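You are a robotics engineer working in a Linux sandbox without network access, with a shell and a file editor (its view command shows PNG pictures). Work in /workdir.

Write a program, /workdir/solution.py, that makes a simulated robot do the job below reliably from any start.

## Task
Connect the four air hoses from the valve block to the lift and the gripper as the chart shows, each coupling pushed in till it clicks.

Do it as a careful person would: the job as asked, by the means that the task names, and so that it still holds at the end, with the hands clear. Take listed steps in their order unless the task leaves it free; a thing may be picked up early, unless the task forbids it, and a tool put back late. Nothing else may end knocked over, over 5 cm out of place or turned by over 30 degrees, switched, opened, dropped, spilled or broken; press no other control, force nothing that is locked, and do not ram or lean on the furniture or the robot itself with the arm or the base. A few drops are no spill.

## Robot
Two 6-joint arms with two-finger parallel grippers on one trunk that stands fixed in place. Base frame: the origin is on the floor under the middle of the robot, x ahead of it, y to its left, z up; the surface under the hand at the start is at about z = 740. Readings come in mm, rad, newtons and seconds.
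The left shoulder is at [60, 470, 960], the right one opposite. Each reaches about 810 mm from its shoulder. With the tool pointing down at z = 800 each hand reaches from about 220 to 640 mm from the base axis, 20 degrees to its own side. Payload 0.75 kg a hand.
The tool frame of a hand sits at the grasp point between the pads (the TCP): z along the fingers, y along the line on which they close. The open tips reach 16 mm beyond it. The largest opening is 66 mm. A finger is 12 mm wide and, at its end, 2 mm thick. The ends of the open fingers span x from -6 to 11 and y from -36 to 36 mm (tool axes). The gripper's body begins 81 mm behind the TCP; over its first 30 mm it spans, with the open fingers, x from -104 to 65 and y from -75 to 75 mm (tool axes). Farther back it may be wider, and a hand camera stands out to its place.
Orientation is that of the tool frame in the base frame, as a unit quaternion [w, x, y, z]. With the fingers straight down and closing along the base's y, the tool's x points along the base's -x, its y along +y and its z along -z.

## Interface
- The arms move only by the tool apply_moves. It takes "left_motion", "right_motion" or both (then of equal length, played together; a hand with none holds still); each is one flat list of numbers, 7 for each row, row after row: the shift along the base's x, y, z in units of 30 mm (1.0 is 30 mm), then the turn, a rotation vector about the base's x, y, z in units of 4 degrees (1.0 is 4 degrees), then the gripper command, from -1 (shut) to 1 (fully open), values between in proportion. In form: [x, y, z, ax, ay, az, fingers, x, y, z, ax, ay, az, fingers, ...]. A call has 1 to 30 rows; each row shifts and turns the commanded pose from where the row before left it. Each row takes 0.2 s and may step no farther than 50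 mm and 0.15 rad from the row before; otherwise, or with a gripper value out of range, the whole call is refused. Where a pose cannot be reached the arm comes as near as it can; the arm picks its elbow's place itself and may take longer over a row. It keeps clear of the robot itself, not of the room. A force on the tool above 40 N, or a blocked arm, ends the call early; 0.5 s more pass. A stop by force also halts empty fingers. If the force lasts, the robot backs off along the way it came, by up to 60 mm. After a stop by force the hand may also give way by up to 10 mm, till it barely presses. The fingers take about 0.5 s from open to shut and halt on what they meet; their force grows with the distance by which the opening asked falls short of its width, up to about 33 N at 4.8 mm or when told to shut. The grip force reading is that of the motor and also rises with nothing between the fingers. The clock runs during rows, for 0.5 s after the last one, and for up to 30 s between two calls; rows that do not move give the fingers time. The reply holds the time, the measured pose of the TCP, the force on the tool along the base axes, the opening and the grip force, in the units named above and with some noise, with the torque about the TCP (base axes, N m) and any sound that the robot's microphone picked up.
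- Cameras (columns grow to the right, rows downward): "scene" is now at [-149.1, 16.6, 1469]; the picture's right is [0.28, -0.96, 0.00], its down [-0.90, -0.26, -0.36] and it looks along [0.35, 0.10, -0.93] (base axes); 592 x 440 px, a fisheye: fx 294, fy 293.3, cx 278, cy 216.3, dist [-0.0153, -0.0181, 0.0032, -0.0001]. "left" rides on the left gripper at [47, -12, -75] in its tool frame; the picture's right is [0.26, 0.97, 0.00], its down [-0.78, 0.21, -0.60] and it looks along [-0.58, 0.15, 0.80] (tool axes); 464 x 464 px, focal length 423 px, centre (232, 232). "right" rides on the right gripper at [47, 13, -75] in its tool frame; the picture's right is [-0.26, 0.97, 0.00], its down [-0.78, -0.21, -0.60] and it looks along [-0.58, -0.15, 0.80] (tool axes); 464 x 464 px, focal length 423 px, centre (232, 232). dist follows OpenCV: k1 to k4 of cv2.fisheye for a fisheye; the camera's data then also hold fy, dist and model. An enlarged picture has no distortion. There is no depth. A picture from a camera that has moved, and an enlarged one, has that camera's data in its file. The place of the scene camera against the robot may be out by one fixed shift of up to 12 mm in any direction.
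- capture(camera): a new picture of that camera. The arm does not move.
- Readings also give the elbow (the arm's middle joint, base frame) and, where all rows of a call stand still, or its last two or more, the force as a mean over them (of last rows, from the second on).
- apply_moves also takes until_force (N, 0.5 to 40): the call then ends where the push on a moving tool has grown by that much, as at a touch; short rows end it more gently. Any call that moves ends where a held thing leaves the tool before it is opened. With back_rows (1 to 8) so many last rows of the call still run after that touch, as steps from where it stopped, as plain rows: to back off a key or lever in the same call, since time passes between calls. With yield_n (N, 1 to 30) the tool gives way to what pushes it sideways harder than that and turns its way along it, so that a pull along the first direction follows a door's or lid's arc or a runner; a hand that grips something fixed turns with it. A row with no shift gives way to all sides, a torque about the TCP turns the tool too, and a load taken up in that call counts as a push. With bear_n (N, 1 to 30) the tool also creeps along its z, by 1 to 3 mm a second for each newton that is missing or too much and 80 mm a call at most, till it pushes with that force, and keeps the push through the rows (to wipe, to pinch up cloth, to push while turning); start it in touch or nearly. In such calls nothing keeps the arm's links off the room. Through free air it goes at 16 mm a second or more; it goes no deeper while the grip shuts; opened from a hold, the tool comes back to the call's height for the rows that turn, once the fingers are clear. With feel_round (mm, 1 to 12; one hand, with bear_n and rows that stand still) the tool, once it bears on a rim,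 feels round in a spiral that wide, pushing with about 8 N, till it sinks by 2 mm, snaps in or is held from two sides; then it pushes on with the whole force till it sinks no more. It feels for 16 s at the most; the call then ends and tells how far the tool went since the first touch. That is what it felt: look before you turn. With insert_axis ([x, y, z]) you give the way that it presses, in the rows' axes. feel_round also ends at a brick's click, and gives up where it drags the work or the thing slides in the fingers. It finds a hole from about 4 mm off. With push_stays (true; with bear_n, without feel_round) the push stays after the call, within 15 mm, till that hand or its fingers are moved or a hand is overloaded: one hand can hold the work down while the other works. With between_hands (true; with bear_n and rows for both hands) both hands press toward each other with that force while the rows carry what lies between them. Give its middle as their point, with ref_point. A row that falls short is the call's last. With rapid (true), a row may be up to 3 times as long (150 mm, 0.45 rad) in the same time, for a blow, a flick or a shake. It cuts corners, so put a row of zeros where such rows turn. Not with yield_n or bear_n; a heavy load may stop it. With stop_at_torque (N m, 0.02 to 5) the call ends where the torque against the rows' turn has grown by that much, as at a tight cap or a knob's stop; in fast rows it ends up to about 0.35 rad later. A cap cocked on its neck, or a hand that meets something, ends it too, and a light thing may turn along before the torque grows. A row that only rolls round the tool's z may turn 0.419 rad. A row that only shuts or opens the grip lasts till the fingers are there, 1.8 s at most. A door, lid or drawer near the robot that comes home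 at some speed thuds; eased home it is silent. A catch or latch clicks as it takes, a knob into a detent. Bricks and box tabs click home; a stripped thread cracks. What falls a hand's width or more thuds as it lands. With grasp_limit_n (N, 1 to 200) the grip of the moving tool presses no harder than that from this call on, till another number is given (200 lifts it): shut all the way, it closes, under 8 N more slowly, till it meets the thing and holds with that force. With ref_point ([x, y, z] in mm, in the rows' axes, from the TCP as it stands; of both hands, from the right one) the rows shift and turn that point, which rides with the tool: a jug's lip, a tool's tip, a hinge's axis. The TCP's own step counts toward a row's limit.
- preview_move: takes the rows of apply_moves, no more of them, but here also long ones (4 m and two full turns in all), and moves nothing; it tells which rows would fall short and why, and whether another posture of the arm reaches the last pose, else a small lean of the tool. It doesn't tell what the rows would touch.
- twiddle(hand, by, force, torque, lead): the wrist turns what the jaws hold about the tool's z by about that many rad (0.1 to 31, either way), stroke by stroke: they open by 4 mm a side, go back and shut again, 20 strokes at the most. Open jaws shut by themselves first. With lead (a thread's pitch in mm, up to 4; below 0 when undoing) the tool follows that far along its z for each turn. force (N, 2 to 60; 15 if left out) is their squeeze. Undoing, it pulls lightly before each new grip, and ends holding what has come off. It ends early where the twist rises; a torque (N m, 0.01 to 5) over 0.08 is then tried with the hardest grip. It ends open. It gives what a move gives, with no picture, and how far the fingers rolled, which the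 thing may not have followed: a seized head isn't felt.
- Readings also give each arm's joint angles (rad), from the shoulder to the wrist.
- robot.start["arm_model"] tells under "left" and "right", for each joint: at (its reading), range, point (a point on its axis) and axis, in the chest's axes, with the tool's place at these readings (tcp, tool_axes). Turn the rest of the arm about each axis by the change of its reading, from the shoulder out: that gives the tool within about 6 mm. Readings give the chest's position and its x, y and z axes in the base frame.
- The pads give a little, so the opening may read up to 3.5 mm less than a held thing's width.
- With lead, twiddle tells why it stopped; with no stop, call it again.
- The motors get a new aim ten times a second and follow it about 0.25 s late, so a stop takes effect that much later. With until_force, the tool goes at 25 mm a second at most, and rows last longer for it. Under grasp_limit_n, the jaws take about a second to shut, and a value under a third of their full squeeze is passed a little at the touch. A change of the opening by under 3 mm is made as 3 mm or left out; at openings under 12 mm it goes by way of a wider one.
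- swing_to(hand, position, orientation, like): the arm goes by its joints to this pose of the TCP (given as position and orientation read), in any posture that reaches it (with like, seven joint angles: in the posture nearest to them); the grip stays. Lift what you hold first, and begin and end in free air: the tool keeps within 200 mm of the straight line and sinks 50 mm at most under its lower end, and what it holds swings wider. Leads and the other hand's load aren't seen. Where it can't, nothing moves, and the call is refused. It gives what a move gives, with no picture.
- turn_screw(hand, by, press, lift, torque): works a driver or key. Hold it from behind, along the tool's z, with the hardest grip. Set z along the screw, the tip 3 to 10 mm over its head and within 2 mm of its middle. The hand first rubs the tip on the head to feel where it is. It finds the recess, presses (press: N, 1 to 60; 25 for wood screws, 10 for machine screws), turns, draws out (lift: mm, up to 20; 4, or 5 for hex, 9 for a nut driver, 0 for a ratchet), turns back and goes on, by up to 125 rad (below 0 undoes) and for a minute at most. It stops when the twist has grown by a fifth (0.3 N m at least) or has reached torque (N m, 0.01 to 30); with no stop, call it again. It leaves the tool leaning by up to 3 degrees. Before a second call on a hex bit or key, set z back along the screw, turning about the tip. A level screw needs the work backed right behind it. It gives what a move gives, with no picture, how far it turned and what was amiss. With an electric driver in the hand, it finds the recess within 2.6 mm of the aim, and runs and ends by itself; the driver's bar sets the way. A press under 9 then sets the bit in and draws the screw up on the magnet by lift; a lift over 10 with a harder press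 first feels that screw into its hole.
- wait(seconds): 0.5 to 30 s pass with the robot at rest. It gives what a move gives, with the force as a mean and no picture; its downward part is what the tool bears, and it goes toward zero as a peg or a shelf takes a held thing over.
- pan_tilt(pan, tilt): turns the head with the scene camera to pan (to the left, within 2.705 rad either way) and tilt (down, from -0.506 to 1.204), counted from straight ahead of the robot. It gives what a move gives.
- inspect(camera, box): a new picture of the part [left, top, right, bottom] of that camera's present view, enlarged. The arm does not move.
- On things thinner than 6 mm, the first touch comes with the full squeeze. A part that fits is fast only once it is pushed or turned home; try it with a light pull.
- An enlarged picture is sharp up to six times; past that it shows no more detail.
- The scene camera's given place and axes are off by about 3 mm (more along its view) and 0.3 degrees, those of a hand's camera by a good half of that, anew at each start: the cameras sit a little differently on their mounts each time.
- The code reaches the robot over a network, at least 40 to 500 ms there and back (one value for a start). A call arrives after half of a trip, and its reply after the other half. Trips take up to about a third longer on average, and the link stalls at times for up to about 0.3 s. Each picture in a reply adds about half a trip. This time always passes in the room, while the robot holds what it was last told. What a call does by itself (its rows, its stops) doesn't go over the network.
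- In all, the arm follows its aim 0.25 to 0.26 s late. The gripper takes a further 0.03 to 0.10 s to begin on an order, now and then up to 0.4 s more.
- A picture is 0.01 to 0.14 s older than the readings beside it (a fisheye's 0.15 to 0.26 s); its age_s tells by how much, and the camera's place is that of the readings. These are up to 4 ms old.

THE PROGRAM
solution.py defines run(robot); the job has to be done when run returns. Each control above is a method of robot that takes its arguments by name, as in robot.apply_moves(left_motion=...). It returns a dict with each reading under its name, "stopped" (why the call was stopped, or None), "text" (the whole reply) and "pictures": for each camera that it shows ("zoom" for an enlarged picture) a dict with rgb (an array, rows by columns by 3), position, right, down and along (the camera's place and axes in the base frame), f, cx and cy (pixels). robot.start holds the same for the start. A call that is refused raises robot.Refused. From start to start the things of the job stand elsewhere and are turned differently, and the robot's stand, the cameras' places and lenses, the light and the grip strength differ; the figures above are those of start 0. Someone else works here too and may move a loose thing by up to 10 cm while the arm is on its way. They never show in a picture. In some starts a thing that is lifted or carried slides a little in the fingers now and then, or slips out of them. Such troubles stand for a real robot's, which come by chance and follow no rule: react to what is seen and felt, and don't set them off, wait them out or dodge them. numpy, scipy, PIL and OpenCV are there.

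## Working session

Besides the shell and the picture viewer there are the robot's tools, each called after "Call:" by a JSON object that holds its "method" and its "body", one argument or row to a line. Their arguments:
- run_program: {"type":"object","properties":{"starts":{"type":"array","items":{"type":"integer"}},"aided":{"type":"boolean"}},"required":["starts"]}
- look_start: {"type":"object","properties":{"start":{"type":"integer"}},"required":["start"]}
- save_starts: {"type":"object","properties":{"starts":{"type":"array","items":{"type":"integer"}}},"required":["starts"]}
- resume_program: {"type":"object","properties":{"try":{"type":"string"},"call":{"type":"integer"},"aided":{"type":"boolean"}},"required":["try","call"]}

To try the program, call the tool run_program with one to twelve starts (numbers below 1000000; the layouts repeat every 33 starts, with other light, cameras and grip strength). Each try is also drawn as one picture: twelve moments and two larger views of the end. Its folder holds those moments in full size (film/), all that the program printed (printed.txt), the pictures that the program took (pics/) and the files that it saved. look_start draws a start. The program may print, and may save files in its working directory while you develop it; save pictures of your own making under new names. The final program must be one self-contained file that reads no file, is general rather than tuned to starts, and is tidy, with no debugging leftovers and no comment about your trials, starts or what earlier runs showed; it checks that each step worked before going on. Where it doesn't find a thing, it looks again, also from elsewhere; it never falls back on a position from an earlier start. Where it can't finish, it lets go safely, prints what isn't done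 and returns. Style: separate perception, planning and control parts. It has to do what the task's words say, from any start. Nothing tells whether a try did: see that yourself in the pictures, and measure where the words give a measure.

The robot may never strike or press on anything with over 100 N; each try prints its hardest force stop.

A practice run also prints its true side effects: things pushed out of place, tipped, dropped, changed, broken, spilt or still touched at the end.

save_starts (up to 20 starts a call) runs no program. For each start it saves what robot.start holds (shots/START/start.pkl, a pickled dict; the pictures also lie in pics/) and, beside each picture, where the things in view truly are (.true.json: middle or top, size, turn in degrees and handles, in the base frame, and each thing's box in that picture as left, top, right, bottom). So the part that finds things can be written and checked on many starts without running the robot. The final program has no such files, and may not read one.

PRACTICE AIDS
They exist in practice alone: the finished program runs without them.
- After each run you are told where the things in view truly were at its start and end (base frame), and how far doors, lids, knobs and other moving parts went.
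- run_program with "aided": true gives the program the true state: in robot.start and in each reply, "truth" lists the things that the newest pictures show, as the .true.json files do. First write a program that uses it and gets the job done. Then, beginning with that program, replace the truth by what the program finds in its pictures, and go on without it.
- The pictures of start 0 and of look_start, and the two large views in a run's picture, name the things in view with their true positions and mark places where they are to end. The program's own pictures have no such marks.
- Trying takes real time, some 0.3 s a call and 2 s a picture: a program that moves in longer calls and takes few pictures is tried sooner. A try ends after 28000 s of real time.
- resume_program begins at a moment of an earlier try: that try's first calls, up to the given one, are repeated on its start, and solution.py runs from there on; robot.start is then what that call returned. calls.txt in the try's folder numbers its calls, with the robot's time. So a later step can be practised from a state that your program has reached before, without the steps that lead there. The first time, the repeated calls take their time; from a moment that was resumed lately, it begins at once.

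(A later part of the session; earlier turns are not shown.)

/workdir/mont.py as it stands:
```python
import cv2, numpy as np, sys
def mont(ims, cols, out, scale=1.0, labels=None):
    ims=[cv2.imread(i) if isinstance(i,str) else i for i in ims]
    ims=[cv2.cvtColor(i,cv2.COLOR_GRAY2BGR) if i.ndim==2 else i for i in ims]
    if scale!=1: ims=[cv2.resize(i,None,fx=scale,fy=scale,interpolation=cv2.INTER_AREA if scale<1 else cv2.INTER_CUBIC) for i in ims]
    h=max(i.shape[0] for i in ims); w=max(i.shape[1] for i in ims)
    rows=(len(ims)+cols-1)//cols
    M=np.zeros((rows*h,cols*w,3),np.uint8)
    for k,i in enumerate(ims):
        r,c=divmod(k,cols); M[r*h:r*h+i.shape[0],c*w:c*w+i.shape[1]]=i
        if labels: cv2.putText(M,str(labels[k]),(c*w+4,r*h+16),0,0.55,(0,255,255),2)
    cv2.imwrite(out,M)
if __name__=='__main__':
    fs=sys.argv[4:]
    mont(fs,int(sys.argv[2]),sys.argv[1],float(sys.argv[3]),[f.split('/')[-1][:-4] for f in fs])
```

View /workdir/tmp/a.png

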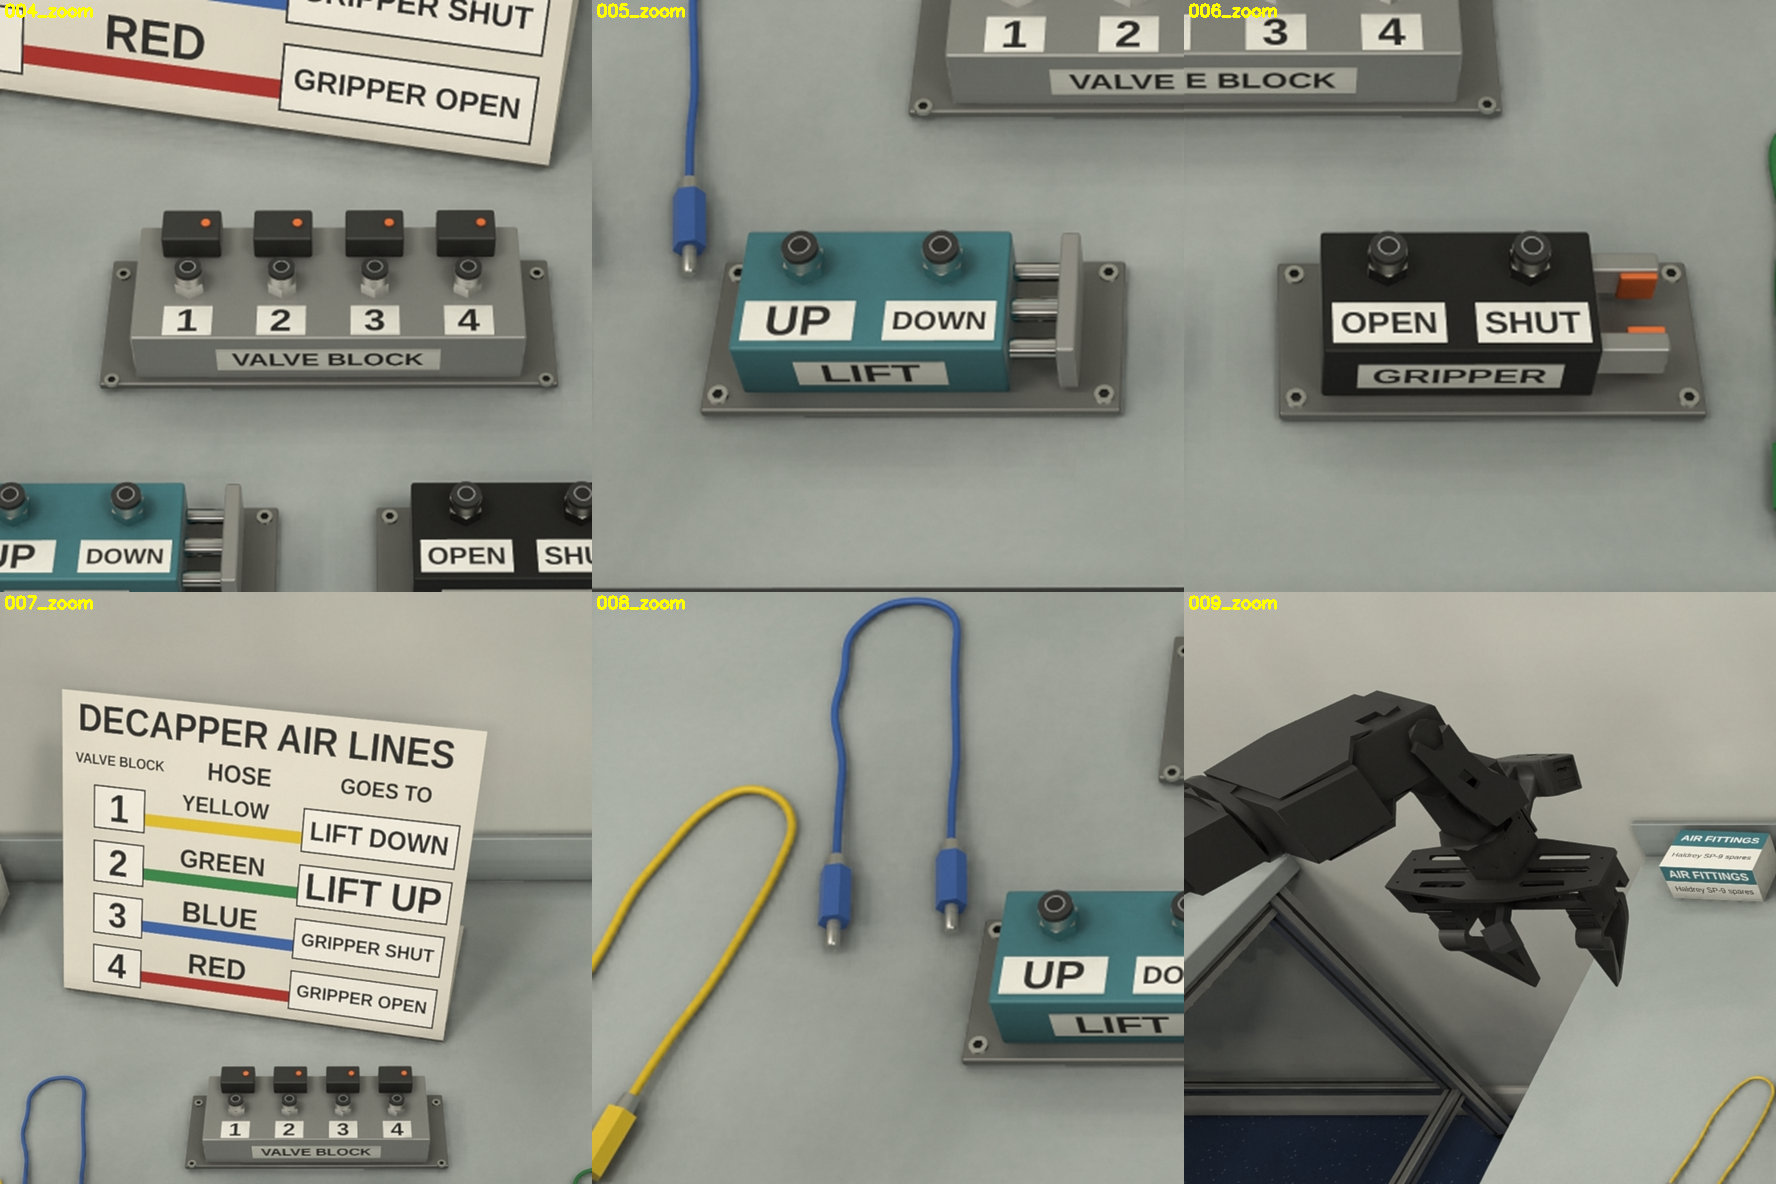

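```bash
cd /workdir && mkdir -p dev && cat > dev/base.py <<'E'
import numpy as np, cv2, pickle, time
from scipy.spatial.transform import Rotation as Rot
np.set_printoptions(precision=2, suppress=True, linewidth=200)
def unit(v): v=np.asarray(v,float); return v/np.linalg.norm(v,axis=-1,keepdims=True)
def rot(v): return cv2.Rodrigues(np.asarray(v,float))[0]
def rv(R): return Rot.from_matrix(R).as_rotvec()
def qmat(q): return Rot.from_quat([q[1],q[2],q[3],q[0]]).as_matrix()
def tool(az,tilt):
    "az: heading of the tool's -x (deg); tilt>0: fingers point outward along heading"
    return rot([0,0,np.radians(az)])@rot([0,-np.radians(tilt),0])@np.diag([-1.,1,-1])
class Cam:
    def __init__(s,p):
        s.rgb=p.get('rgb'); s.p=np.array(p['position'],float)
        R=np.array([p['right'],p['down'],p['along']],float).T
        u,_,vt=np.linalg.svd(R); s.R=u@vt
        s.f=p['f']; s.fy=p.get('fy',p['f']); s.c=np.array([p['cx'],p['cy']]); s.k=p.get('dist') if p.get('model')=='fisheye' else None
    def proj(s,X):
        v=(np.asarray(X,float)-s.p)@s.R
        if s.k is None: return s.c+v[...,:2]/v[...,2:]*[s.f,s.fy]
        r=np.hypot(v[...,0],v[...,1]); th=np.arctan2(r,v[...,2]); k=s.k
        td=th*(1+k[0]*th**2+k[1]*th**4+k[2]*th**6+k[3]*th**8)
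        return s.c+v[...,:2]*(td/np.maximum(r,1e-9))[...,None]*[s.f,s.fy]
    def ray(s,uv):
        uv=np.asarray(uv,float); n=(uv-s.c)/[s.f,s.fy]
        return unit(np.concatenate([n,np.ones(n.shape[:-1]+(1,))],-1)@s.R.T)
    def at_z(s,uv,z):
        d=s.ray(uv); return s.p+d*((z-s.p[2])/d[...,2])[...,None]
class Kin:
    def __init__(s,m,chest=(0,0,960)):
        I=[0,1,3,4,5,6]
        s.q0=np.array(m['at'])[I]; s.lim=np.array(m['range'])[I]
        s.pt=np.array(m['point'])[I]+chest; s.ax=unit(np.array(m['axis'])[I])
        s.tcp=np.array(m['tcp'])+chest; u,_,vt=np.linalg.svd(np.array(m['tool_axes']).T); s.R=u@vt
    def fk(s,q,full=False):
        R=np.eye(3); t=np.zeros(3); P=[];A=[]
        for i in range(6):
            P.append(R@s.pt[i]+t); A.append(R@s.ax[i])
            Q=rot(s.ax[i]*(q[i]-s.q0[i])); t=t+R@(s.pt[i]-Q@s.pt[i]); R=R@Q
        p=R@s.tcp+t
        if full: return p,R@s.R,np.array(P),np.array(A)
        return p,R@s.R
    def jac(s,q):
        p,R,P,A=s.fk(q,True); return np.vstack([np.cross(A,p-P).T,A.T])
    def ik(s,p,R,q):
        q=np.array(q,float)
        for _ in range(60):
            p1,R1,P,A=s.fk(q,True); e=np.r_[p-p1,200*rv(R@R1.T)]
            if np.linalg.norm(e)<0.02: break
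            J=np.vstack([np.cross(A,p1-P).T,200*A.T])
            d=np.linalg.solve(J.T@J+4*np.eye(6),J.T@e); q=np.clip(q+d*min(1,0.3/abs(d).max()),*s.lim.T)
        return q,np.linalg.norm(e)
class Bot:
    def __init__(s,robot,model=None):
        s.r=robot; s.last=robot.start; s.log=[]
        model=robot.start.get('arm_model') or pickle.load(open('/workdir/shots/0/start.pkl','rb'))['arm_model']
        s.kin={h:Kin(model[h]) for h in ('left','right')}
        s.cmd={h:s.pose(h) for h in ('left','right')}; s.g={h:(1 if s.last[h+'_finger_gap']>60 else -1 if s.last[h+'_finger_gap']<15 else s.last[h+'_finger_gap']/33-1) for h in ('left','right')}
    def pose(s,h): return np.array(s.last[h+'_position']),qmat(s.last[h+'_orientation'])
    def q(s,h): return np.array(s.last[h+'_joint angles'])[[0,1,3,4,5,6]]
    def rows(s,h,p,R,g,n):
        p0,R0=s.cmd[h]; r=list((p-p0)/n/30)+list(np.degrees(rv(R@R0.T))/n/4)+[g]
        return [float(x) for x in r]*n
    def go(s,h,p=None,R=None,g=None,step=40,turn=0.14,hold=0,quiet=False,**kw):
        p0,R0=s.cmd[h]; p=p0 if p is None else np.array(p,float); R=R0 if R is None else R
        if g is not None: s.g[h]=g
        n=int(max(1,np.ceil(np.linalg.norm(p-p0)/step),np.ceil(np.linalg.norm(rv(R@R0.T))/turn)))
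        rows=s.rows(h,p,R,s.g[h],n)+[0,0,0,0,0,0,s.g[h]]*hold
        for i in range(0,len(rows),210):
            s.last=s.r.apply_moves(**{h+'_motion':rows[i:i+210]},**kw)
            if s.last['stopped']: break
        s.cmd[h]=(p,R)
        s.log.append(dict(kind='move',h=h,cmd=(p,R),r={k:v for k,v in s.last.items() if k!='pictures'}))
        if not quiet: s.show(h)
        return s.last
    def show(s,h):
        p,R=s.cmd[h]; p1,R1=s.pose(h); L=s.last
        extra=[l for l in L['text'].split('\n') if not l.startswith(('time_s','left_','right_','chest','head','left joints','right joints'))]
        print(f"{L['time_s']:.1f} {h[0]} p",p1,'dp',p1-p,'dr',np.degrees(rv(R1@R.T)),'F',L[h+'_contact_force'],'gap',L[h+'_finger_gap'],L[h+'_grasp_force'],L['stopped'] or '',*extra)
    def pic(s,c,box=None,tag=''):
        r=s.r.capture(camera=c) if box is None else s.r.inspect(camera=c,box=[float(x) for x in box])
        p=r['pictures'][c if box is None else 'zoom']
        s.truth=r.get('truth')
        s.log.append(dict(kind='pic',c=c,tag=tag,box=box,pic=p,truth=s.truth,r={k:v for k,v in s.last.items() if k!='pictures'}))
        return Cam(p)
    def save(s): pickle.dump(s.log,open('log.pkl','wb'))
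CAMP={'left':np.array([47,-12,-75.]),'right':np.array([47,13,-75.])}
CAMA={'left':unit([-.58,.15,.8]),'right':unit([-.58,-.15,.8])}
def view_pose(h,target,R,dist):
    return np.array(target)-R@(CAMP[h]+CAMA[h]*dist)
E
cat > solution.py <<'E'
import sys; sys.path.insert(0,'/workdir/dev')
from base import *
def run(robot):
    b=Bot(robot)
    try:
        b.go('right',[330,-400,1000],tool(0,0))
        b.go('left',[330,400,1000],tool(0,0))
        for i in range(3): b.go('left')
        for i in range(10): b.go('left',b.cmd['left'][0]+[1,0,0])
        for i in range(10): b.go('left',b.cmd['left'][0]+[0,-1,0])
        for i in range(10): b.go('left',b.cmd['left'][0]+[0,0,1])
        robot.pan_tilt(pan=0,tilt=0.9)
        b.pic('scene',[200,160,350,310])
        b.pic('scene',[235,170,315,250])
        b.pic('scene',[215,215,285,285])
        b.pic('scene',[280,215,350,285])
        for h,sg in (('left',1),('right',-1)):
            for az,tl,tg,d in [(0,-30,(400,20),380),(-40,-20,(400,60*sg),300),(-40,0,(400,40*sg),300),(-10,0,(400,40*sg),300),(-70,0,(400,40*sg),300),(-40,20,(400,40*sg),300),(0,-30,(330,100*sg),220),(0,-30,(450,50*sg),220),(-20,10,(450,50*sg),200),(-20,10,(330,100*sg),200)]:
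                R=tool(az*sg,tl); p=view_pose(h,[*tg,780],R,d)
                b.go(h,p,R,hold=2); print(b.q(h))
                b.pic(h)
            b.go(h,b.cmd[h][0]+[0,0,100]); b.go(h,[330,400*sg,1000],tool(0,0))
    finally: b.save()
E
```

```text
(no output)
```

Call:
{"method": "run_program", "body": {
  "starts": [0],
  "aided": true
}}

```text
start 0: the program ran to its end; ended at 91 s after 84 calls; force stops 0; side effects: none; picture: runs/005_start0/film.png
truly, at the start (base frame, mm): yellow hose middle [364.0, 342.0, 743.0]; yellow coupling middle [267.0, 397.0, 746.0], turned -106.0 degrees; yellow coupling middle [252.0, 347.0, 746.0], turned -106.0 degrees; green hose middle [367.0, -253.0, 743.0]; green coupling middle [262.0, -213.0, 746.0], turned -98.0 degrees; green coupling middle [255.0, -264.0, 746.0], turned -98.0 degrees; blue hose middle [485.0, 265.0, 743.0]; blue coupling middle [374.0, 274.0, 746.0], turned -81.0 degrees; blue coupling middle [382.0, 223.0, 746.0], turned -81.0 degrees; red hose middle [530.0, -354.0, 743.0]; red coupling middle [419.0, -352.0, 746.0], turned -78.0 degrees; red coupling middle [429.0, -403.0, 746.0], turned -78.0 degrees
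truly, at the end (base frame, mm): yellow hose middle [364.0, 342.0, 743.0]; yellow coupling middle [267.0, 397.0, 746.0], turned -106.0 degrees; yellow coupling middle [252.0, 347.0, 746.0], turned -106.0 degrees; green hose middle [367.0, -253.0, 743.0]; green coupling middle [262.0, -213.0, 746.0], turned -98.0 degrees; green coupling middle [255.0, -264.0, 746.0], turned -98.0 degrees; blue hose middle [485.0, 265.0, 743.0]; blue coupling middle [382.0, 223.0, 746.0], turned -81.0 degrees; red hose middle [530.0, -354.0, 743.0]; red coupling middle [429.0, -403.0, 746.0], turned -78.0 degrees
] F [-6.7, 4.5, -0.5] gap 66.0 0.0 
[0.65 0.75 1.03 0.24 1.66 0.63]
56.9 l p [358.3 176.4 833.4] dp [ -7.74 115.01 -18.4 ] dr [-2.9  -6.67 -0.2 ] F [3.9, -2.9, -1.4] gap 66.0 0.0 
[ 0.84  0.3   2.02 -0.25  0.56  0.68]
59.0 l p [237.8 225.3 839.2] dp [ -8.24 113.91 -12.6 ] dr [-3.23 -7.19 -0.1 ] F [1.4, -3.3, -0.9] gap 66.0 0.0 
[ 1.07  0.    2.44 -0.43  0.49  1.08]
60.5 l p [235.4 227.2 932.8] dp [-10.64 115.81 -19.  ] dr [-2.74 -7.04 -0.06] F [0.1, -0.5, -2.4] gap 66.0 0.1 
62.8 l p [316.2 507.5 986.6] dp [-13.8 107.5 -13.4] dr [-1.15 -7.91 -0.11] F [-1.9, -1.1, -0.9] gap 66.0 0.1 
65.3 r p [ 354.9  -72.8 1043.4] dp [  -9.41 -136.83  -21.83] dr [-0.17 -9.38 -0.19] F [-4.6, -5.2, -3.5] gap 66.0 0.1  right hand out of reach, approached as far as the arm can: row 9 (row 9: joint 5 at its end (1 is at the shoulder); short by 22.0 mm and 0.017 rad)
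[0.83 0.83 0.36 0.32 2.18 0.99]
67.8 r p [ 321.  -213.9  956.9] dp [ -10.19 -137.97  -21.74] dr [ 6.   -5.98 -0.28] F [4.5, 3.1, 1.4] gap 66.0 0.0 
[0.76 0.2  1.67 0.03 1.47 0.06]
69.7 r p [ 273.2 -235.4  927.2] dp [  -8.85 -138.24  -17.93] dr [ 6.3  -6.25 -0.11] F [3.4, 2.8, 0.6] gap 66.0 0.1 
[ 0.84 -0.13  2.19 -0.01  0.93  0.14]
71.8 r p [ 259.3 -173.3  926.8] dp [  -9.97 -142.77  -18.33] dr [ 1.71 -9.06  0.13] F [-2.4, -3.6, -0.4] gap 66.0 0.1 
[ 1.05  0.03  2.01 -0.14  1.    0.94]
74.7 r p [ 314.5 -285.1  925.4] dp [ -11.94 -136.62  -19.73] dr [ 9.17 -1.7   0.15] F [4.6, 2.2, 0.3] gap 66.0 0.0 
[ 0.55 -0.1   2.17  0.14  0.97 -0.75]
77.0 r p [ 234.6 -267.   876.3] dp [ -10.06 -138.46  -15.4 ] dr [ 6.25 -6.71  0.1 ] F [4.0, 2.9, 0.4] gap 66.0 0.0 
[ 0.94 -0.33  2.68 -0.37  0.3   0.57]
79.9 r p [ 296.1 -217.4  889.3] dp [ -14.59 -137.42  -18.59] dr [ 0.09 -9.27  0.33] F [-3.6, -3.0, 0.0] gap 66.0 0.2 
[0.69 0.28 1.83 0.24 1.32 0.59]
82.0 r p [ 415.1 -165.5  887.3] dp [ -15.59 -135.52  -20.59] dr [ 0.06 -8.91  0.22] F [-6.6, -4.9, -0.5] gap 66.0 0.1 
[0.62 0.68 1.16 0.21 1.6  0.59]
84.7 r p [ 355.7 -202.1  829.2] dp [ -10.68 -139.77  -22.6 ] dr [ 3.17 -8.02 -0.14] F [3.2, 2.8, -1.4] gap 66.0 0.0 
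[ 0.81  0.26  2.12 -0.3   0.49  0.7 ]
86.9 r p [ 240.5 -249.4  835.4] dp [  -5.88 -137.07  -16.4 ] dr [ 3.34 -8.47  0.11] F [2.4, 3.2, -1.9] gap 66.0 0.1 
[ 1.03 -0.04  2.52 -0.49  0.43  1.1 ]
88.5 r p [ 237.6 -254.2  924.2] dp [  -8.78 -141.87  -27.6 ] dr [ 2.73 -8.1  -0.29] F [1.2, -0.3, -3.7] gap 66.0 0.0 
90.7 r p [ 313.2 -535.7  980. ] dp [ -16.8 -135.7  -20. ] dr [ 1.26 -9.06  0.23] F [-3.3, 1.1, -1.2] gap 66.0 0.1
```

```bash
cd /workdir; head -50 runs/005_start0/printed.txt | cut -c1-300
```

```text
1.8 r p [ 329.3 -397.2 1004.1] dp [-0.7  2.8  4.1] dr [ 0.46  0.   -0.23] F [3.4, 0.6, 1.0] gap 66.0 0.0 
3.9 l p [ 330.   398.8 1001.4] dp [ 0.  -1.2  1.4] dr [-0.34  0.23  0.11] F [3.4, -1.6, 1.1] gap 66.0 0.0 
4.8 l p [ 329.7  398.7 1000.9] dp [-0.3 -1.3  0.9] dr [-0.34  0.34  0.  ] F [4.8, -1.9, 0.9] gap 66.0 0.1 
5.7 l p [ 329.6  398.9 1000.9] dp [-0.4 -1.1  0.9] dr [-0.34  0.34  0.  ] F [3.5, -1.8, 1.2] gap 66.0 0.0 
6.5 l p [ 329.5  398.9 1000.8] dp [-0.5 -1.1  0.8] dr [-0.34  0.34  0.  ] F [3.4, -1.5, 0.4] gap 66.0 0.0 
7.4 l p [ 329.5  398.9 1000.8] dp [-1.5 -1.1  0.8] dr [-0.34  0.34  0.  ] F [1.2, -1.8, 0.6] gap 66.0 0.0 
8.3 l p [ 329.5  399.1 1000.8] dp [-2.5 -0.9  0.8] dr [-0.46  0.34 -0.11] F [-0.9, -0.6, -0.5] gap 66.0 0.0 
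9.2 l p [ 329.9  399.7 1000.9] dp [-3.1 -0.3  0.9] dr [-0.46  0.34 -0.11] F [-1.2, 0.6, -1.2] gap 66.0 0.1 
10.0 l p [ 330.   399.7 1001. ] dp [-4.  -0.3  1. ] dr [-0.46  0.34 -0.11] F [-1.2, 0.2, -0.4] gap 66.0 0.1 
10.9 l p [ 330.2  399.9 1001. ] dp [-4.8 -0.1  1. ] dr [-0.46  0.34 -0.11] F [-4.2, 0.0, -1.2] gap 66.0 0.0 
11.8 l p [ 331.7  399.3 1002. ] dp [-4.3 -0.7  2. ] dr [-0.46  0.23 -0.11] F [-4.0, 1.0, -1.1] gap 66.0 0.1 
12.7 l p [ 332.1  399.7 1002.1] dp [-4.9 -0.3  2.1] dr [-0.46  0.23 -0.11] F [-3.6, -0.3, -1.9] gap 66.0 0.1 
13.5 l p [ 333.   399.4 1002.3] dp [-5.  -0.6  2.3] dr [-0.46  0.34 -0.11] F [-4.0, 1.1, -1.8] gap 66.0 0.0 
14.4 l p [ 334.2  399.9 1002.3] dp [-4.8 -0.1  2.3] dr [-0.46  0.34 -0.11] F [-3.7, 0.6, -0.9] gap 66.0 0.0 
15.3 l p [ 334.7  399.8 1002.1] dp [-5.3 -0.2  2.1] dr [-0.46  0.34 -0.11] F [-3.4, 0.5, -2.1] gap 66.0 0.2 
16.1 l p [ 334.9  399.7 1001.7] dp [-5.1  0.7  1.7] dr [-0.46  0.34 -0.11] F [-3.4, 1.6, -2.0] gap 66.0 0.1 
17.0 l p [ 336.2  399.3 1002.3] dp [-3.8  1.3  2.3] dr [-0.46  0.34 -0.11] F [-3.1, 0.0, -1.6] gap 66.0 0.1 
17.9 l p [ 336.6  399.4 1001.7] dp [-3.4  2.4  1.7] dr [-0.46  0.34 -0.11] F [-3.3, 1.2, -1.8] gap 66.0 0.0 
18.8 l p [ 336.5  398.8 1001.9] dp [-3.5  2.8  1.9] dr [-0.46  0.34  0.  ] F [-3.0, 1.1, -2.0] gap 66.0 0.0 
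19.7 l p [ 336.6  397.5 1002.2] dp [-3.4  2.5  2.2] dr [-0.69  0.46  0.11] F [-2.4, 1.8, -1.0] gap 66.0 0.1 
20.5 l p [ 336.7  397.4 1002.3] dp [-3.3  3.4  2.3] dr [-0.69  0.23  0.11] F [-3.1, 1.4, -1.5] gap 66.0 0.0 
21.4 l p [ 336.7  396.2 1002.3] dp [-3.3  3.2  2.3] dr [-0.69  0.23  0.11] F [-1.9, 0.8, -0.9] gap 66.0 0.1 
22.3 l p [ 336.5  395.5 1002.2] dp [-3.5  3.5  2.2] dr [-0.69  0.23  0.11] F [-3.0, 1.7, -1.8] gap 66.0 0.1 
23.1 l p [ 336.5  394.7 1002.2] dp [-3.5  3.7  2.2] dr [-0.69  0.23  0.11] F [-2.9, 2.1, 0.5] gap 66.0 0.0 
24.0 l p [ 336.6  393.  1001.8] dp [-3.4  3.   1.8] dr [-0.69  0.46  0.11] F [-3.9, 1.8, -1.7] gap 66.0 0.1 
24.9 l p [ 337.   392.6 1002.3] dp [-3.   2.6  1.3] dr [-0.69  0.34  0.11] F [-3.2, 2.3, -0.6] gap 66.0 0.1 
25.7 l p [ 337.1  392.5 1002.7] dp [-2.9  2.5  0.7] dr [-0.69  0.34  0.11] F [-3.9, 1.5, -2.3] gap 66.0 0.1 
26.6 l p [ 337.   391.9 1003.3] dp [-3.   1.9  0.3] dr [-0.69  0.34  0.11] F [-3.2, 1.0, -1.7] gap 66.0 0.1 
27.5 l p [ 336.9  392.3 1004.2] dp [-3.1  2.3  0.2] dr [-0.69  0.34  0.11] F [-3.1, 1.6, -3.3] gap 66.0 0.1 
28.3 l p [ 336.7  392.3 1005.1] dp [-3.3  2.3  0.1] dr [-0.69  0.46  0.11] F [-1.4, 0.7, -2.2] gap 66.0 0.1 
29.2 l p [ 337.1  392.1 1006.6] dp [-2.9  2.1  0.6] dr [-0.69  0.46  0.11] F [-2.6, 1.5, -1.7] gap 66.0 0.1 
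30.1 l p [ 336.8  392.1 1007.5] dp [-3.2  2.1  0.5] dr [-0.57  0.57  0.11] F [-2.1, -0.2, -2.4] gap 66.0 0.1 
30.9 l p [ 336.9  392.  1007.9] dp [-3.1  2.  -0.1] dr [-0.57  0.57  0.11] F [-1.5, 0.2, -1.6] gap 66.0 0.1 
31.8 l p [ 337.3  392.2 1008.8] dp [-2.7  2.2 -0.2] dr [-0.69  0.57  0.11] F [-1.6, 2.2, -2.5] gap 66.0 0.1 
32.7 l p [ 337.4  392.1 1008.9] dp [-2.6  2.1 -1.1] dr [-0.69  0.46  0.11] F [-2.5, 1.6, -1.7] gap 66.0 0.0 
37.6 l p [ 361.7   85.4 1045. ] dp [ -2.61 110.43 -20.23] dr [ 0.84 -7.4   0.49] F [-0.5, -0.6, -0.7] gap 66.0 0.0  left hand out of reach, approached as far as the arm can: row 9 (row 9: joint 5 at its end (1 is at the shoulder); short by 36.0 mm and 0.052 rad)
[0.8  0.84 0.34 0.34 2.22 0.98]
40.1 l p [326.6 187.6 962.9] dp [ -3.95 112.43 -15.74] dr [-5.33 -4.65  0.66] F [4.1, -4.2, 0.1] gap 66.0 0.1 
[0.79 0.29 1.53 0.04 1.55 0.1 ]
42.0 l p [275.  207.8 931.1] dp [ -6.41 111.4  -14.03] dr [-5.57 -4.92 -0.06] F [3.3, -3.9, -0.4] gap 66.0 0.1 
[ 0.89 -0.05  2.08 -0.01  0.98  0.19]
44.1 l p [261.3 146.5 931.7] dp [ -7.8  116.95 -13.43] dr [-1.83 -7.78 -0.12] F [-2.0, 4.7, -0.2] gap 66.0 0.2 
[ 1.07  0.1   1.9  -0.12  1.06  0.94]
47.0 l p [316.8 258.1 930.7] dp [ -8.7  109.96 -14.43] dr [-8.01 -0.84  0.01] F [1.8, -1.2, 0.3] gap 66.0 0.1 
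[ 0.63 -0.05  2.08  0.12  1.02 -0.65]
49.4 l p [237.9 241.1 881.3] dp [ -6.12 113.33 -10.4 ] dr [-5.44 -5.61 -0.21] F [2.8, -1.7, -0.6] gap 66.0 0.0 
[ 1.   -0.25  2.59 -0.37  0.36  0.61]
52.3 l p [297.8 192.4 892.8] dp [-12.89 113.42 -15.09] dr [-0.53 -8.32 -0.21] F [-4.4, 2.7, -0.8] gap 66.0 0.2 
[0.73 0.33 1.75 0.26 1.36 0.63]
54.4 l p [417.  142.7 889.5] dp [-13.69 113.72 -18.39] dr [-0.44 -7.85  0.12] F [-6.7, 4.5, -0.5] gap 66.0 0.0 
```

```bash
cd /workdir && python3 mont.py tmp/a.png 5 0.75 $(ls runs/005_start0/pics/*_{left,right}.png | grep -v 000_)
```

```text
(no output)
```

View /workdir/tmp/a.png

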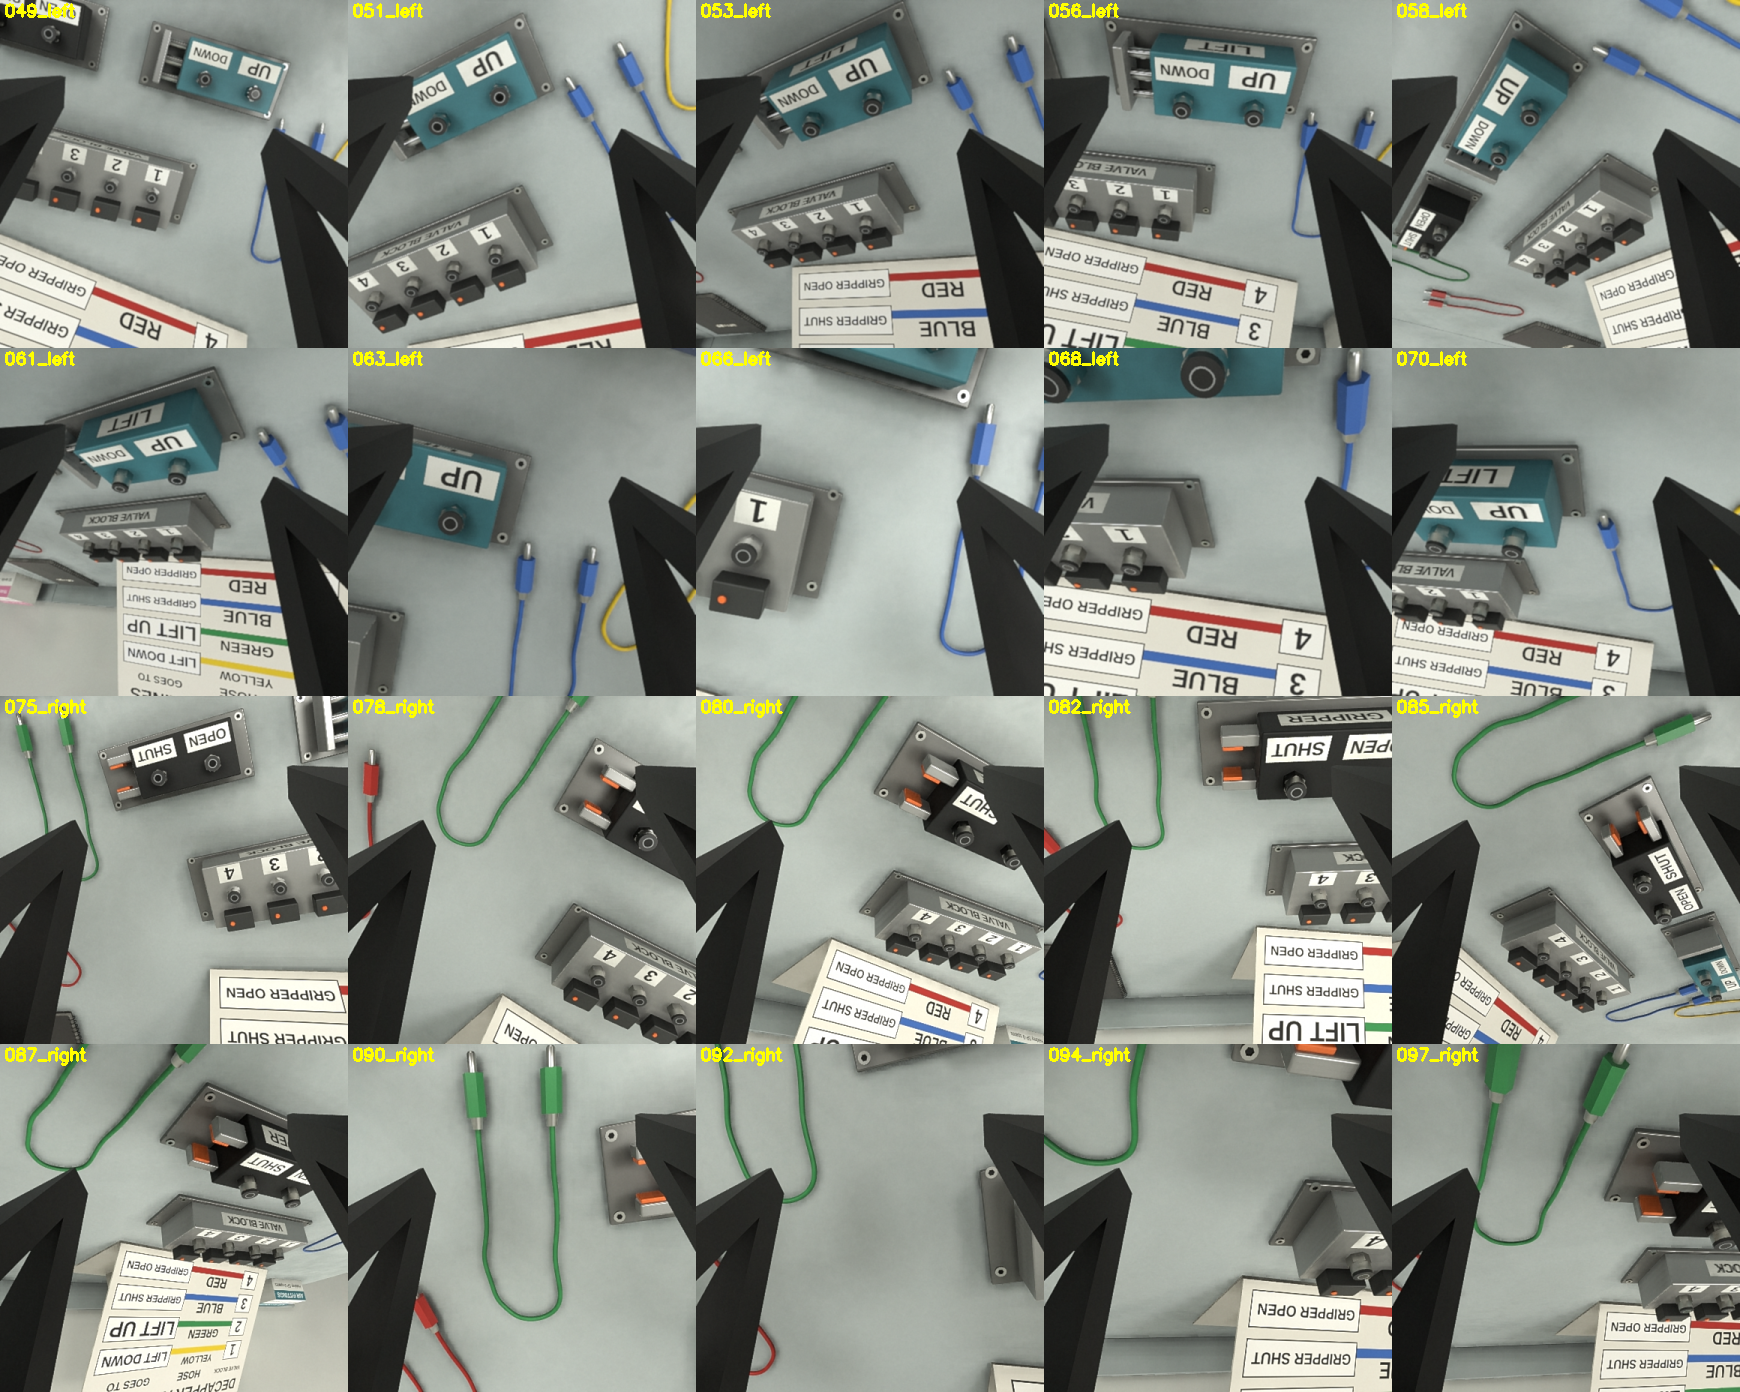

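```bash
cd /workdir && cat > tmp/m1.py <<'E'
import sys; sys.path.insert(0,'/workdir/dev')
from base import *
import json
def C(n):
    return Cam(json.load(open(f'runs/004_start0/pics/{n}_zoom.json')))
c=C('004')
print('plate',c.at_z([[101,385],[557,384],[114,262],[548,261]],744))
b=c.at_z([[135,376],[523,375]],744); print('bottom',b)
for z in (775,780,785,790): print(z,c.at_z([[131,339],[526,338],[141,229],[518,228]],z).ravel())
c=C('005')
print('plate',c.at_z(np.array([[702,411],[1124,410],[1127,263]])-[592,0],744))
b=c.at_z(np.array([[742,391],[1009,390]])-[592,0],744); print('bottom',b)
for z in (775,780,785,790): print(z,c.at_z(np.array([[730,348],[1008,347],[749,233],[1013,233]])-[592,0],z).ravel())
c=C('006')
print('plate',c.at_z(np.array([[1279,416],[1706,415],[1277,265],[1688,264]])-[1184,0],744))
b=c.at_z(np.array([[1322,394],[1593,394]])-[1184,0],744); print('bottom',b)
for z in (775,780,785,790): print(z,c.at_z(np.array([[1323,351],[1602,350],[1321,234],[1591,233]])-[1184,0],z).ravel())
c=C('008')
print(c.at_z(np.array([[832,949],[833,928],[838,864],[838,852],[820,895],[851,895]])-[592,592],746))
E
python3 tmp/m1.py
cat > dev/quads.py <<'E'
from base import *
from scipy.ndimage import map_coordinates
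def refine(g,q):
    for it in range(2):
        L=[];cen=q.mean(0)
        for i in range(4):
            a,b=q[i],q[(i+1)%4]; t=unit(b-a); n=np.array([t[1],-t[0]]); n*=np.sign(n@(a-cen))
            P=a+np.linspace(.15,.85,15)[:,None]*(b-a); o=np.arange(-2.5,2.6,.25)
            S=P[:,None]+o[None,:,None]*n
            v=map_coordinates(g,[S[...,1],S[...,0]],order=3,mode='nearest',prefilter=False); d=-np.gradient(v,axis=1)
            w=np.maximum(d-0.5*d.max(1,keepdims=True),0)+1e-9; e=(w*o).sum(1)/w.sum(1)
            Q=P+e[:,None]*n; vx,vy,x,y=cv2.fitLine(Q.astype(np.float32),cv2.DIST_HUBER,0.3,.01,.01).ravel()
            L.append([vy,-vx,vx*y-vy*x])
        q=np.array([np.cross(L[i-1],L[i]) for i in range(4)]); q=q[:,:2]/q[:,2:]
    return q
def quads(rgb):
    g=rgb.astype(np.float32).min(2); out=[]
    for th in range(120,240,12):
        cs,hi=cv2.findContours((g>th).astype(np.uint8),cv2.RETR_CCOMP,cv2.CHAIN_APPROX_NONE)
        for c,h in zip(cs,hi[0] if cs else []):
            if h[3]>=0: continue
            A=cv2.contourArea(c)
            if A<120 or A>30000: continue
            hull=cv2.convexHull(c)
            if len(hull)<4: continue
            q=cv2.approxPolyN(hull.astype(np.float32),4).reshape(-1,2)
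            if A/cv2.contourArea(q)<0.85 or q.min()<2 or q.max()>rgb.shape[0]-3: continue
            if any(np.linalg.norm(q.mean(0)-o.mean(0))<6 for o in out): continue
            out.append(refine(g,q.astype(float)))
    return out
E
cat > tmp/m2.py <<'E'
import sys; sys.path.insert(0,'/workdir/dev')
from quads import *
log=pickle.load(open('runs/005_start0/log.pkl','rb'))
for e in log:
    if e['kind']=='pic' and e['c']=='scene':
        c=Cam(e['pic'])
        for q in quads(c.rgb):
            X=c.at_z(q,780); print(X.mean(0),np.linalg.norm(X-np.roll(X,1,0),axis=1))
        print()
E
python3 tmp/m2.py
```

```text
plate [[ 439.27  138.    744.  ]
 [ 439.7  -111.86  744.  ]
 [ 528.66  138.6   744.  ]
 [ 529.18 -113.33  744.  ]]
bottom [[445.45 119.86 744.  ]
 [445.93 -93.61 744.  ]]
775 [446.76 118.99 775.   447.23 -92.9  775.   526.29 119.72 775.   526.84 -93.43 775.  ]
780 [442.77 118.16 780.   443.24 -92.25 780.   521.75 118.88 780.   522.29 -92.78 780.  ]
785 [438.78 117.33 785.   439.25 -91.6  785.   517.2  118.04 785.   517.74 -92.13 785.  ]
790 [434.79 116.49 790.   435.25 -90.95 790.   512.66 117.21 790.   513.19 -91.48 790.  ]
plate [[287.98 208.74 744.  ]
 [288.26  37.63 744.  ]
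 [358.96  38.27 744.  ]]
bottom [[297.16 193.83 744.  ]
 [297.52  84.85 744.  ]]
775 [299.04 193.28 775.   299.39  82.91 775.   353.77 193.37 775.   353.66  84.2  775.  ]
780 [296.09 191.93 780.   296.43  82.33 780.   350.43 192.02 780.   350.32  83.61 780.  ]
785 [293.13 190.58 785.   293.47  81.75 785.   347.09 190.67 785.   346.98  83.02 785.  ]
790 [290.17 189.23 790.   290.51  81.17 790.   343.75 189.32 790.   343.64  82.44 790.  ]
plate [[ 287.13  -11.93  744.  ]
 [ 287.41 -182.56  744.  ]
 [ 358.63  -11.76  744.  ]
 [ 358.95 -184.68  744.  ]]
bottom [[ 297.08  -29.32  744.  ]
 [ 296.97 -138.38  744.  ]]
775 [ 298.67  -28.92  775.    299.01 -138.15  775.    353.54  -29.34  775.    353.92 -139.42  775.  ]
780 [ 295.72  -28.72  780.    296.06 -137.19  780.    350.2   -29.14  780.    350.58 -138.45  780.  ]
785 [ 292.77  -28.52  785.    293.1  -136.22  785.    346.86  -28.93  785.    347.24 -137.48  785.  ]
790 [ 289.81  -28.32  790.    290.14 -135.26  790.    343.53  -28.73  790.    343.9  -136.5   790.  ]
[[342.83 275.27 746.  ]
 [353.9  276.98 746.  ]
 [388.77 281.47 746.  ]
 [395.5  282.77 746.  ]
 [371.68 286.36 746.  ]
 [371.66 272.25 746.  ]]
[284.63 135.22 780.  ] [60.09 10.97 58.34 11.48]
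[284.86 -81.1  780.  ] [80.05 10.97 78.06 10.72]
[ 299.56 -151.95  780.  ] [23.07  7.28 23.46  8.5 ]
[ 308.89 -111.39  780.  ] [44.76 18.52 44.86 18.54]
[308.82 -54.88 780.  ] [44.72 18.7  44.77 18.73]
[308.68 110.56 780.  ] [44.67 18.59 44.7  18.52]
[308.68 167.   780.  ] [44.62 18.53 44.66 18.51]
[429.3   13.19 780.  ] [119.55  13.86 116.54  14.26]
[632.18 -32.22 780.  ] [155.52  54.83 148.89  55.09]
[456.14 -11.61 780.  ] [26.36 20.31 26.29 20.39]
[456.01  38.8  780.  ] [26.48 20.09 26.14 20.56]
[456.16 -62.08 780.  ] [26.45 20.35 26.38 20.23]
[456.05  89.22 780.  ] [26.29 20.03 26.37 20.06]

[429.01  13.14 780.  ] [119.39  13.61 116.75  14.13]
[333.2   72.58 780.  ] [20.1   2.89 14.19  6.49]
[456.07 -62.2  780.  ] [26.57 20.27 26.1  20.38]
[455.87 -11.73 780.  ] [26.49 20.34 26.31 20.31]
[457.45  38.76 780.  ] [29.91 26.62 16.87 29.09]
[627.04 -56.31 780.  ] [ 7.24 11.82  6.78 11.78]
[455.75  89.18 780.  ] [26.22 19.99 26.4  19.9 ]
[ 444.67 2140.68  780.  ] [   2.47 8083.36 8085.83    4.62]

[284.74 135.22 780.  ] [59.94 10.83 58.28 11.42]
[308.78 116.36 780.  ] [4.61 5.71 4.46 5.72]
[308.68 166.95 780.  ] [44.48 18.34 44.48 18.31]
[308.78 110.55 780.  ] [44.59 18.29 44.47 18.35]

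[284.94 -80.99 780.  ] [10.59 77.71 10.4  80.02]
[ 309.06 -111.34  780.  ] [44.59 18.25 44.47 18.24]
[309.01 -54.8  780.  ] [44.78 18.26 44.3  18.23]
[ 296.64 -150.25  780.  ] [27.68  2.83 24.98  1.31]
[ 333.41 -150.23  780.  ] [27.23  2.57 24.95  1.54]
```

```bash
cd /workdir && cat > tmp/m3.py <<'E'
import sys; sys.path.insert(0,'/workdir/dev')
from quads import *
from scipy.optimize import least_squares
log=pickle.load(open('runs/005_start0/log.pkl','rb'))
def rect(c,a,b): c,a,b=map(np.array,(c,a,b)); return np.array([c-a-b,c-a+b,c+a+b,c+a-b])
def model(t):
    # per block: x,y,z,yaw of label row; front dx, dz, w, h
    L=[]
    for k,(ys,w,h) in enumerate([((75,25,-25,-75),13,10),((28,-28),22,9),((28,-28),22,9)]):
        x,y,z,a,dx,dz,fw,fh=t[8*k:8*k+8]; R=rot([0,0,a/100]); o=np.array([x,y,z])
        for yy in ys: L.append(rect([0,yy,0],[h,0,0],[0,w,0])@R.T+o)
        L.append(rect([dx,0,dz],[0,0,fh],[0,fw,0])@R.T+o)
    return np.array(L)
t0=np.array([456,13.5,780,0,-13,-18,60,9, 308.7,138.8,780,0,-12,-18,30,9, 308.9,-83,780,0,-12,-18,40,9.])
M=model(t0); views=[]
for e in log:
    if e['kind']!='pic': continue
    c=Cam(e['pic']); Q=[q for q in quads(c.rgb) if abs(q).max()<700]; P=c.proj(M)
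    best=(0,0,None)
    for q in Q:
        for p in P:
            sh=q.mean(0)-p.mean(0)
            if np.linalg.norm(sh)>70: continue
            m=[];err=0
            for j,pp in enumerate(P):
                cand=[(np.abs((v-v.mean(0))-(pp-pp.mean(0))).max()+.3*np.linalg.norm(v.mean(0)-pp.mean(0)-sh),tuple(v.ravel())) for qq in Q for f in (qq,qq[::-1]) for v in [np.roll(f,r,0) for r in range(4)]]
                d,v=min(cand)
                if d<7: m.append((j,np.array(v).reshape(4,2))); err+=d
            sc=len(m)-err/30-np.linalg.norm(sh)/200
            if sc>best[0]: best=(sc,sh,m)
    if best[2] and len(best[2])>=2: views.append((e,c,best[2]))
def res(x):
    M=model(x[:24]); r=[]
    for i,(e,c,m) in enumerate(views):
        d=x[24+6*i:30+6*i] if e['c']!='scene' else x[24:30]
        c2=Cam(e['pic']); c2.p=c.p+d[:3]; c2.R=rot(np.radians(d[3:]))@c.R
        for j,v in m: r.append((c2.proj(M[j])-.5-v).ravel()/0.3)
        r.append(x[24+6*i:30+6*i]/([20,20,20,6,6,6] if e['c']!='scene' else [7,7,7,.3,.3,.3]))
    return np.concatenate(r)
s=least_squares(res,np.r_[t0,np.zeros(6*len(views))],loss='soft_l1')
print(s.x[:24].reshape(3,8)); print('rms',np.median(abs(s.fun))*.3)
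for i,(e,c,m) in enumerate(views):
    d=s.x[24+6*i:30+6*i]; h=e['c']
    if h=='scene': print(h,len(m),d); continue
    p=np.array(e['r'][h+'_position']); R=qmat(e['r'][h+'_orientation'])
    dt=c.p+d[:3]+rot(np.radians(d[3:]))@(p-c.p)-p
    print(h,len(m),'cam',d[:3],'tcp',dt,'rot',d[3:],'rot tool',R.T@d[3:],np.array(e['r'][h+'_joint angles']))
E
python3 tmp/m3.py
```

```text
[[447.65  10.81 778.77  -0.11 -12.46 -17.99  60.01   9.22]
 [303.32 135.23 780.58  -0.37 -13.72 -18.02  30.1    9.6 ]
 [302.81 -84.63 780.47  -0.28 -13.72 -18.05  40.03   9.42]]
rms 0.20566245384631543
scene 11 [12.07 -4.22  2.42  0.22  1.12 -0.08]
scene 4 [-0. -0.  0. -0. -0.  0.]
scene 3 [ 0.  0.  0. -0. -0. -0.]
scene 3 [-0. -0.  0.  0. -0. -0.]
left 5 cam [-6.04  6.13 11.72] tcp [-3.03 -1.74 11.16] rot [-5.4  -2.12  0.77] rot tool [ 5.31 -2.05  1.34] [0.8  0.84 0.   0.34 0.34 2.22 0.98]
left 5 cam [-12.21   1.55  -5.37] tcp [-10.17  -1.85  -4.16] rot [-2.31 -1.42 -0.11] rot tool [ 0.83 -2.56  0.35] [0.79 0.29 0.   1.53 0.04 1.55 0.1 ]
left 7 cam [-11.27  -0.19  -1.57] tcp [-10.21  -3.26   0.56] rot [-2.39 -1.04 -0.31] rot tool [ 1.2  -2.33  0.2 ] [ 0.89 -0.05  0.    2.08 -0.01  0.98  0.19]
left 4 cam [-13.45   0.34   1.11] tcp [-13.1   -3.49   1.4 ] rot [-2.76 -0.3  -0.59] rot tool [ 2.72 -0.77  0.22] [ 1.07  0.1   0.    1.9  -0.12  1.06  0.94]
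left 9 cam [-10.44  -0.96  -4.26] tcp [-8.16 -2.91 -1.74] rot [-1.75 -1.84  0.16] rot tool [-1.14 -2.28  0.07] [ 0.63 -0.05  0.    2.08  0.12  1.02 -0.65]
left 6 cam [-13.64  -2.26   0.8 ] tcp [-14.51  -5.8    2.92] rot [-2.85 -0.04 -1.22] rot tool [ 2.48 -1.85  0.09] [ 1.   -0.25  0.    2.59 -0.37  0.36  0.61]
left 2 cam [32.72 22.48  0.65] tcp [26.5   8.41 -1.78] rot [-5.2   3.64 -7.79] rot tool [8.22 1.71 5.51] [ 1.07  0.    0.    2.44 -0.43  0.49  1.08]
right 4 cam [-6.51  0.23 -7.47] tcp [-4.89 -1.87 -6.8 ] rot [-1.28 -1.14 -0.46] rot tool [ 1.03 -1.14  0.89] [0.83 0.83 0.   0.36 0.32 2.18 0.99]
right 4 cam [11.33 -1.06 -5.19] tcp [ 9.76  1.51 -5.24] rot [-0.88 -0.46  3.99] rot tool [ 0.35  0.27 -4.09] [ 0.84 -0.13  0.    2.19 -0.01  0.93  0.14]
right 2 cam [-6.06  2.36 -3.25] tcp [-3.53  3.7  -0.9 ] rot [-1.23 -2.18  2.56] rot tool [ 1.16 -1.93 -2.78] [ 1.05  0.03  0.    2.01 -0.14  1.    0.94]
right 6 cam [-1.68  3.97 -5.7 ] tcp [-3.15  3.07 -7.03] rot [-1.96 -0.85  2.74] rot tool [ 1.01  1.63 -2.9 ] [ 0.55 -0.1   0.    2.17  0.14  0.97 -0.75]
right 3 cam [-5.19  4.93  0.28] tcp [-6.92  8.33  1.02] rot [-1.18 -1.4   3.65] rot tool [-0.21 -0.28 -4.07] [ 0.94 -0.33  0.    2.68 -0.37  0.3   0.57]
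```

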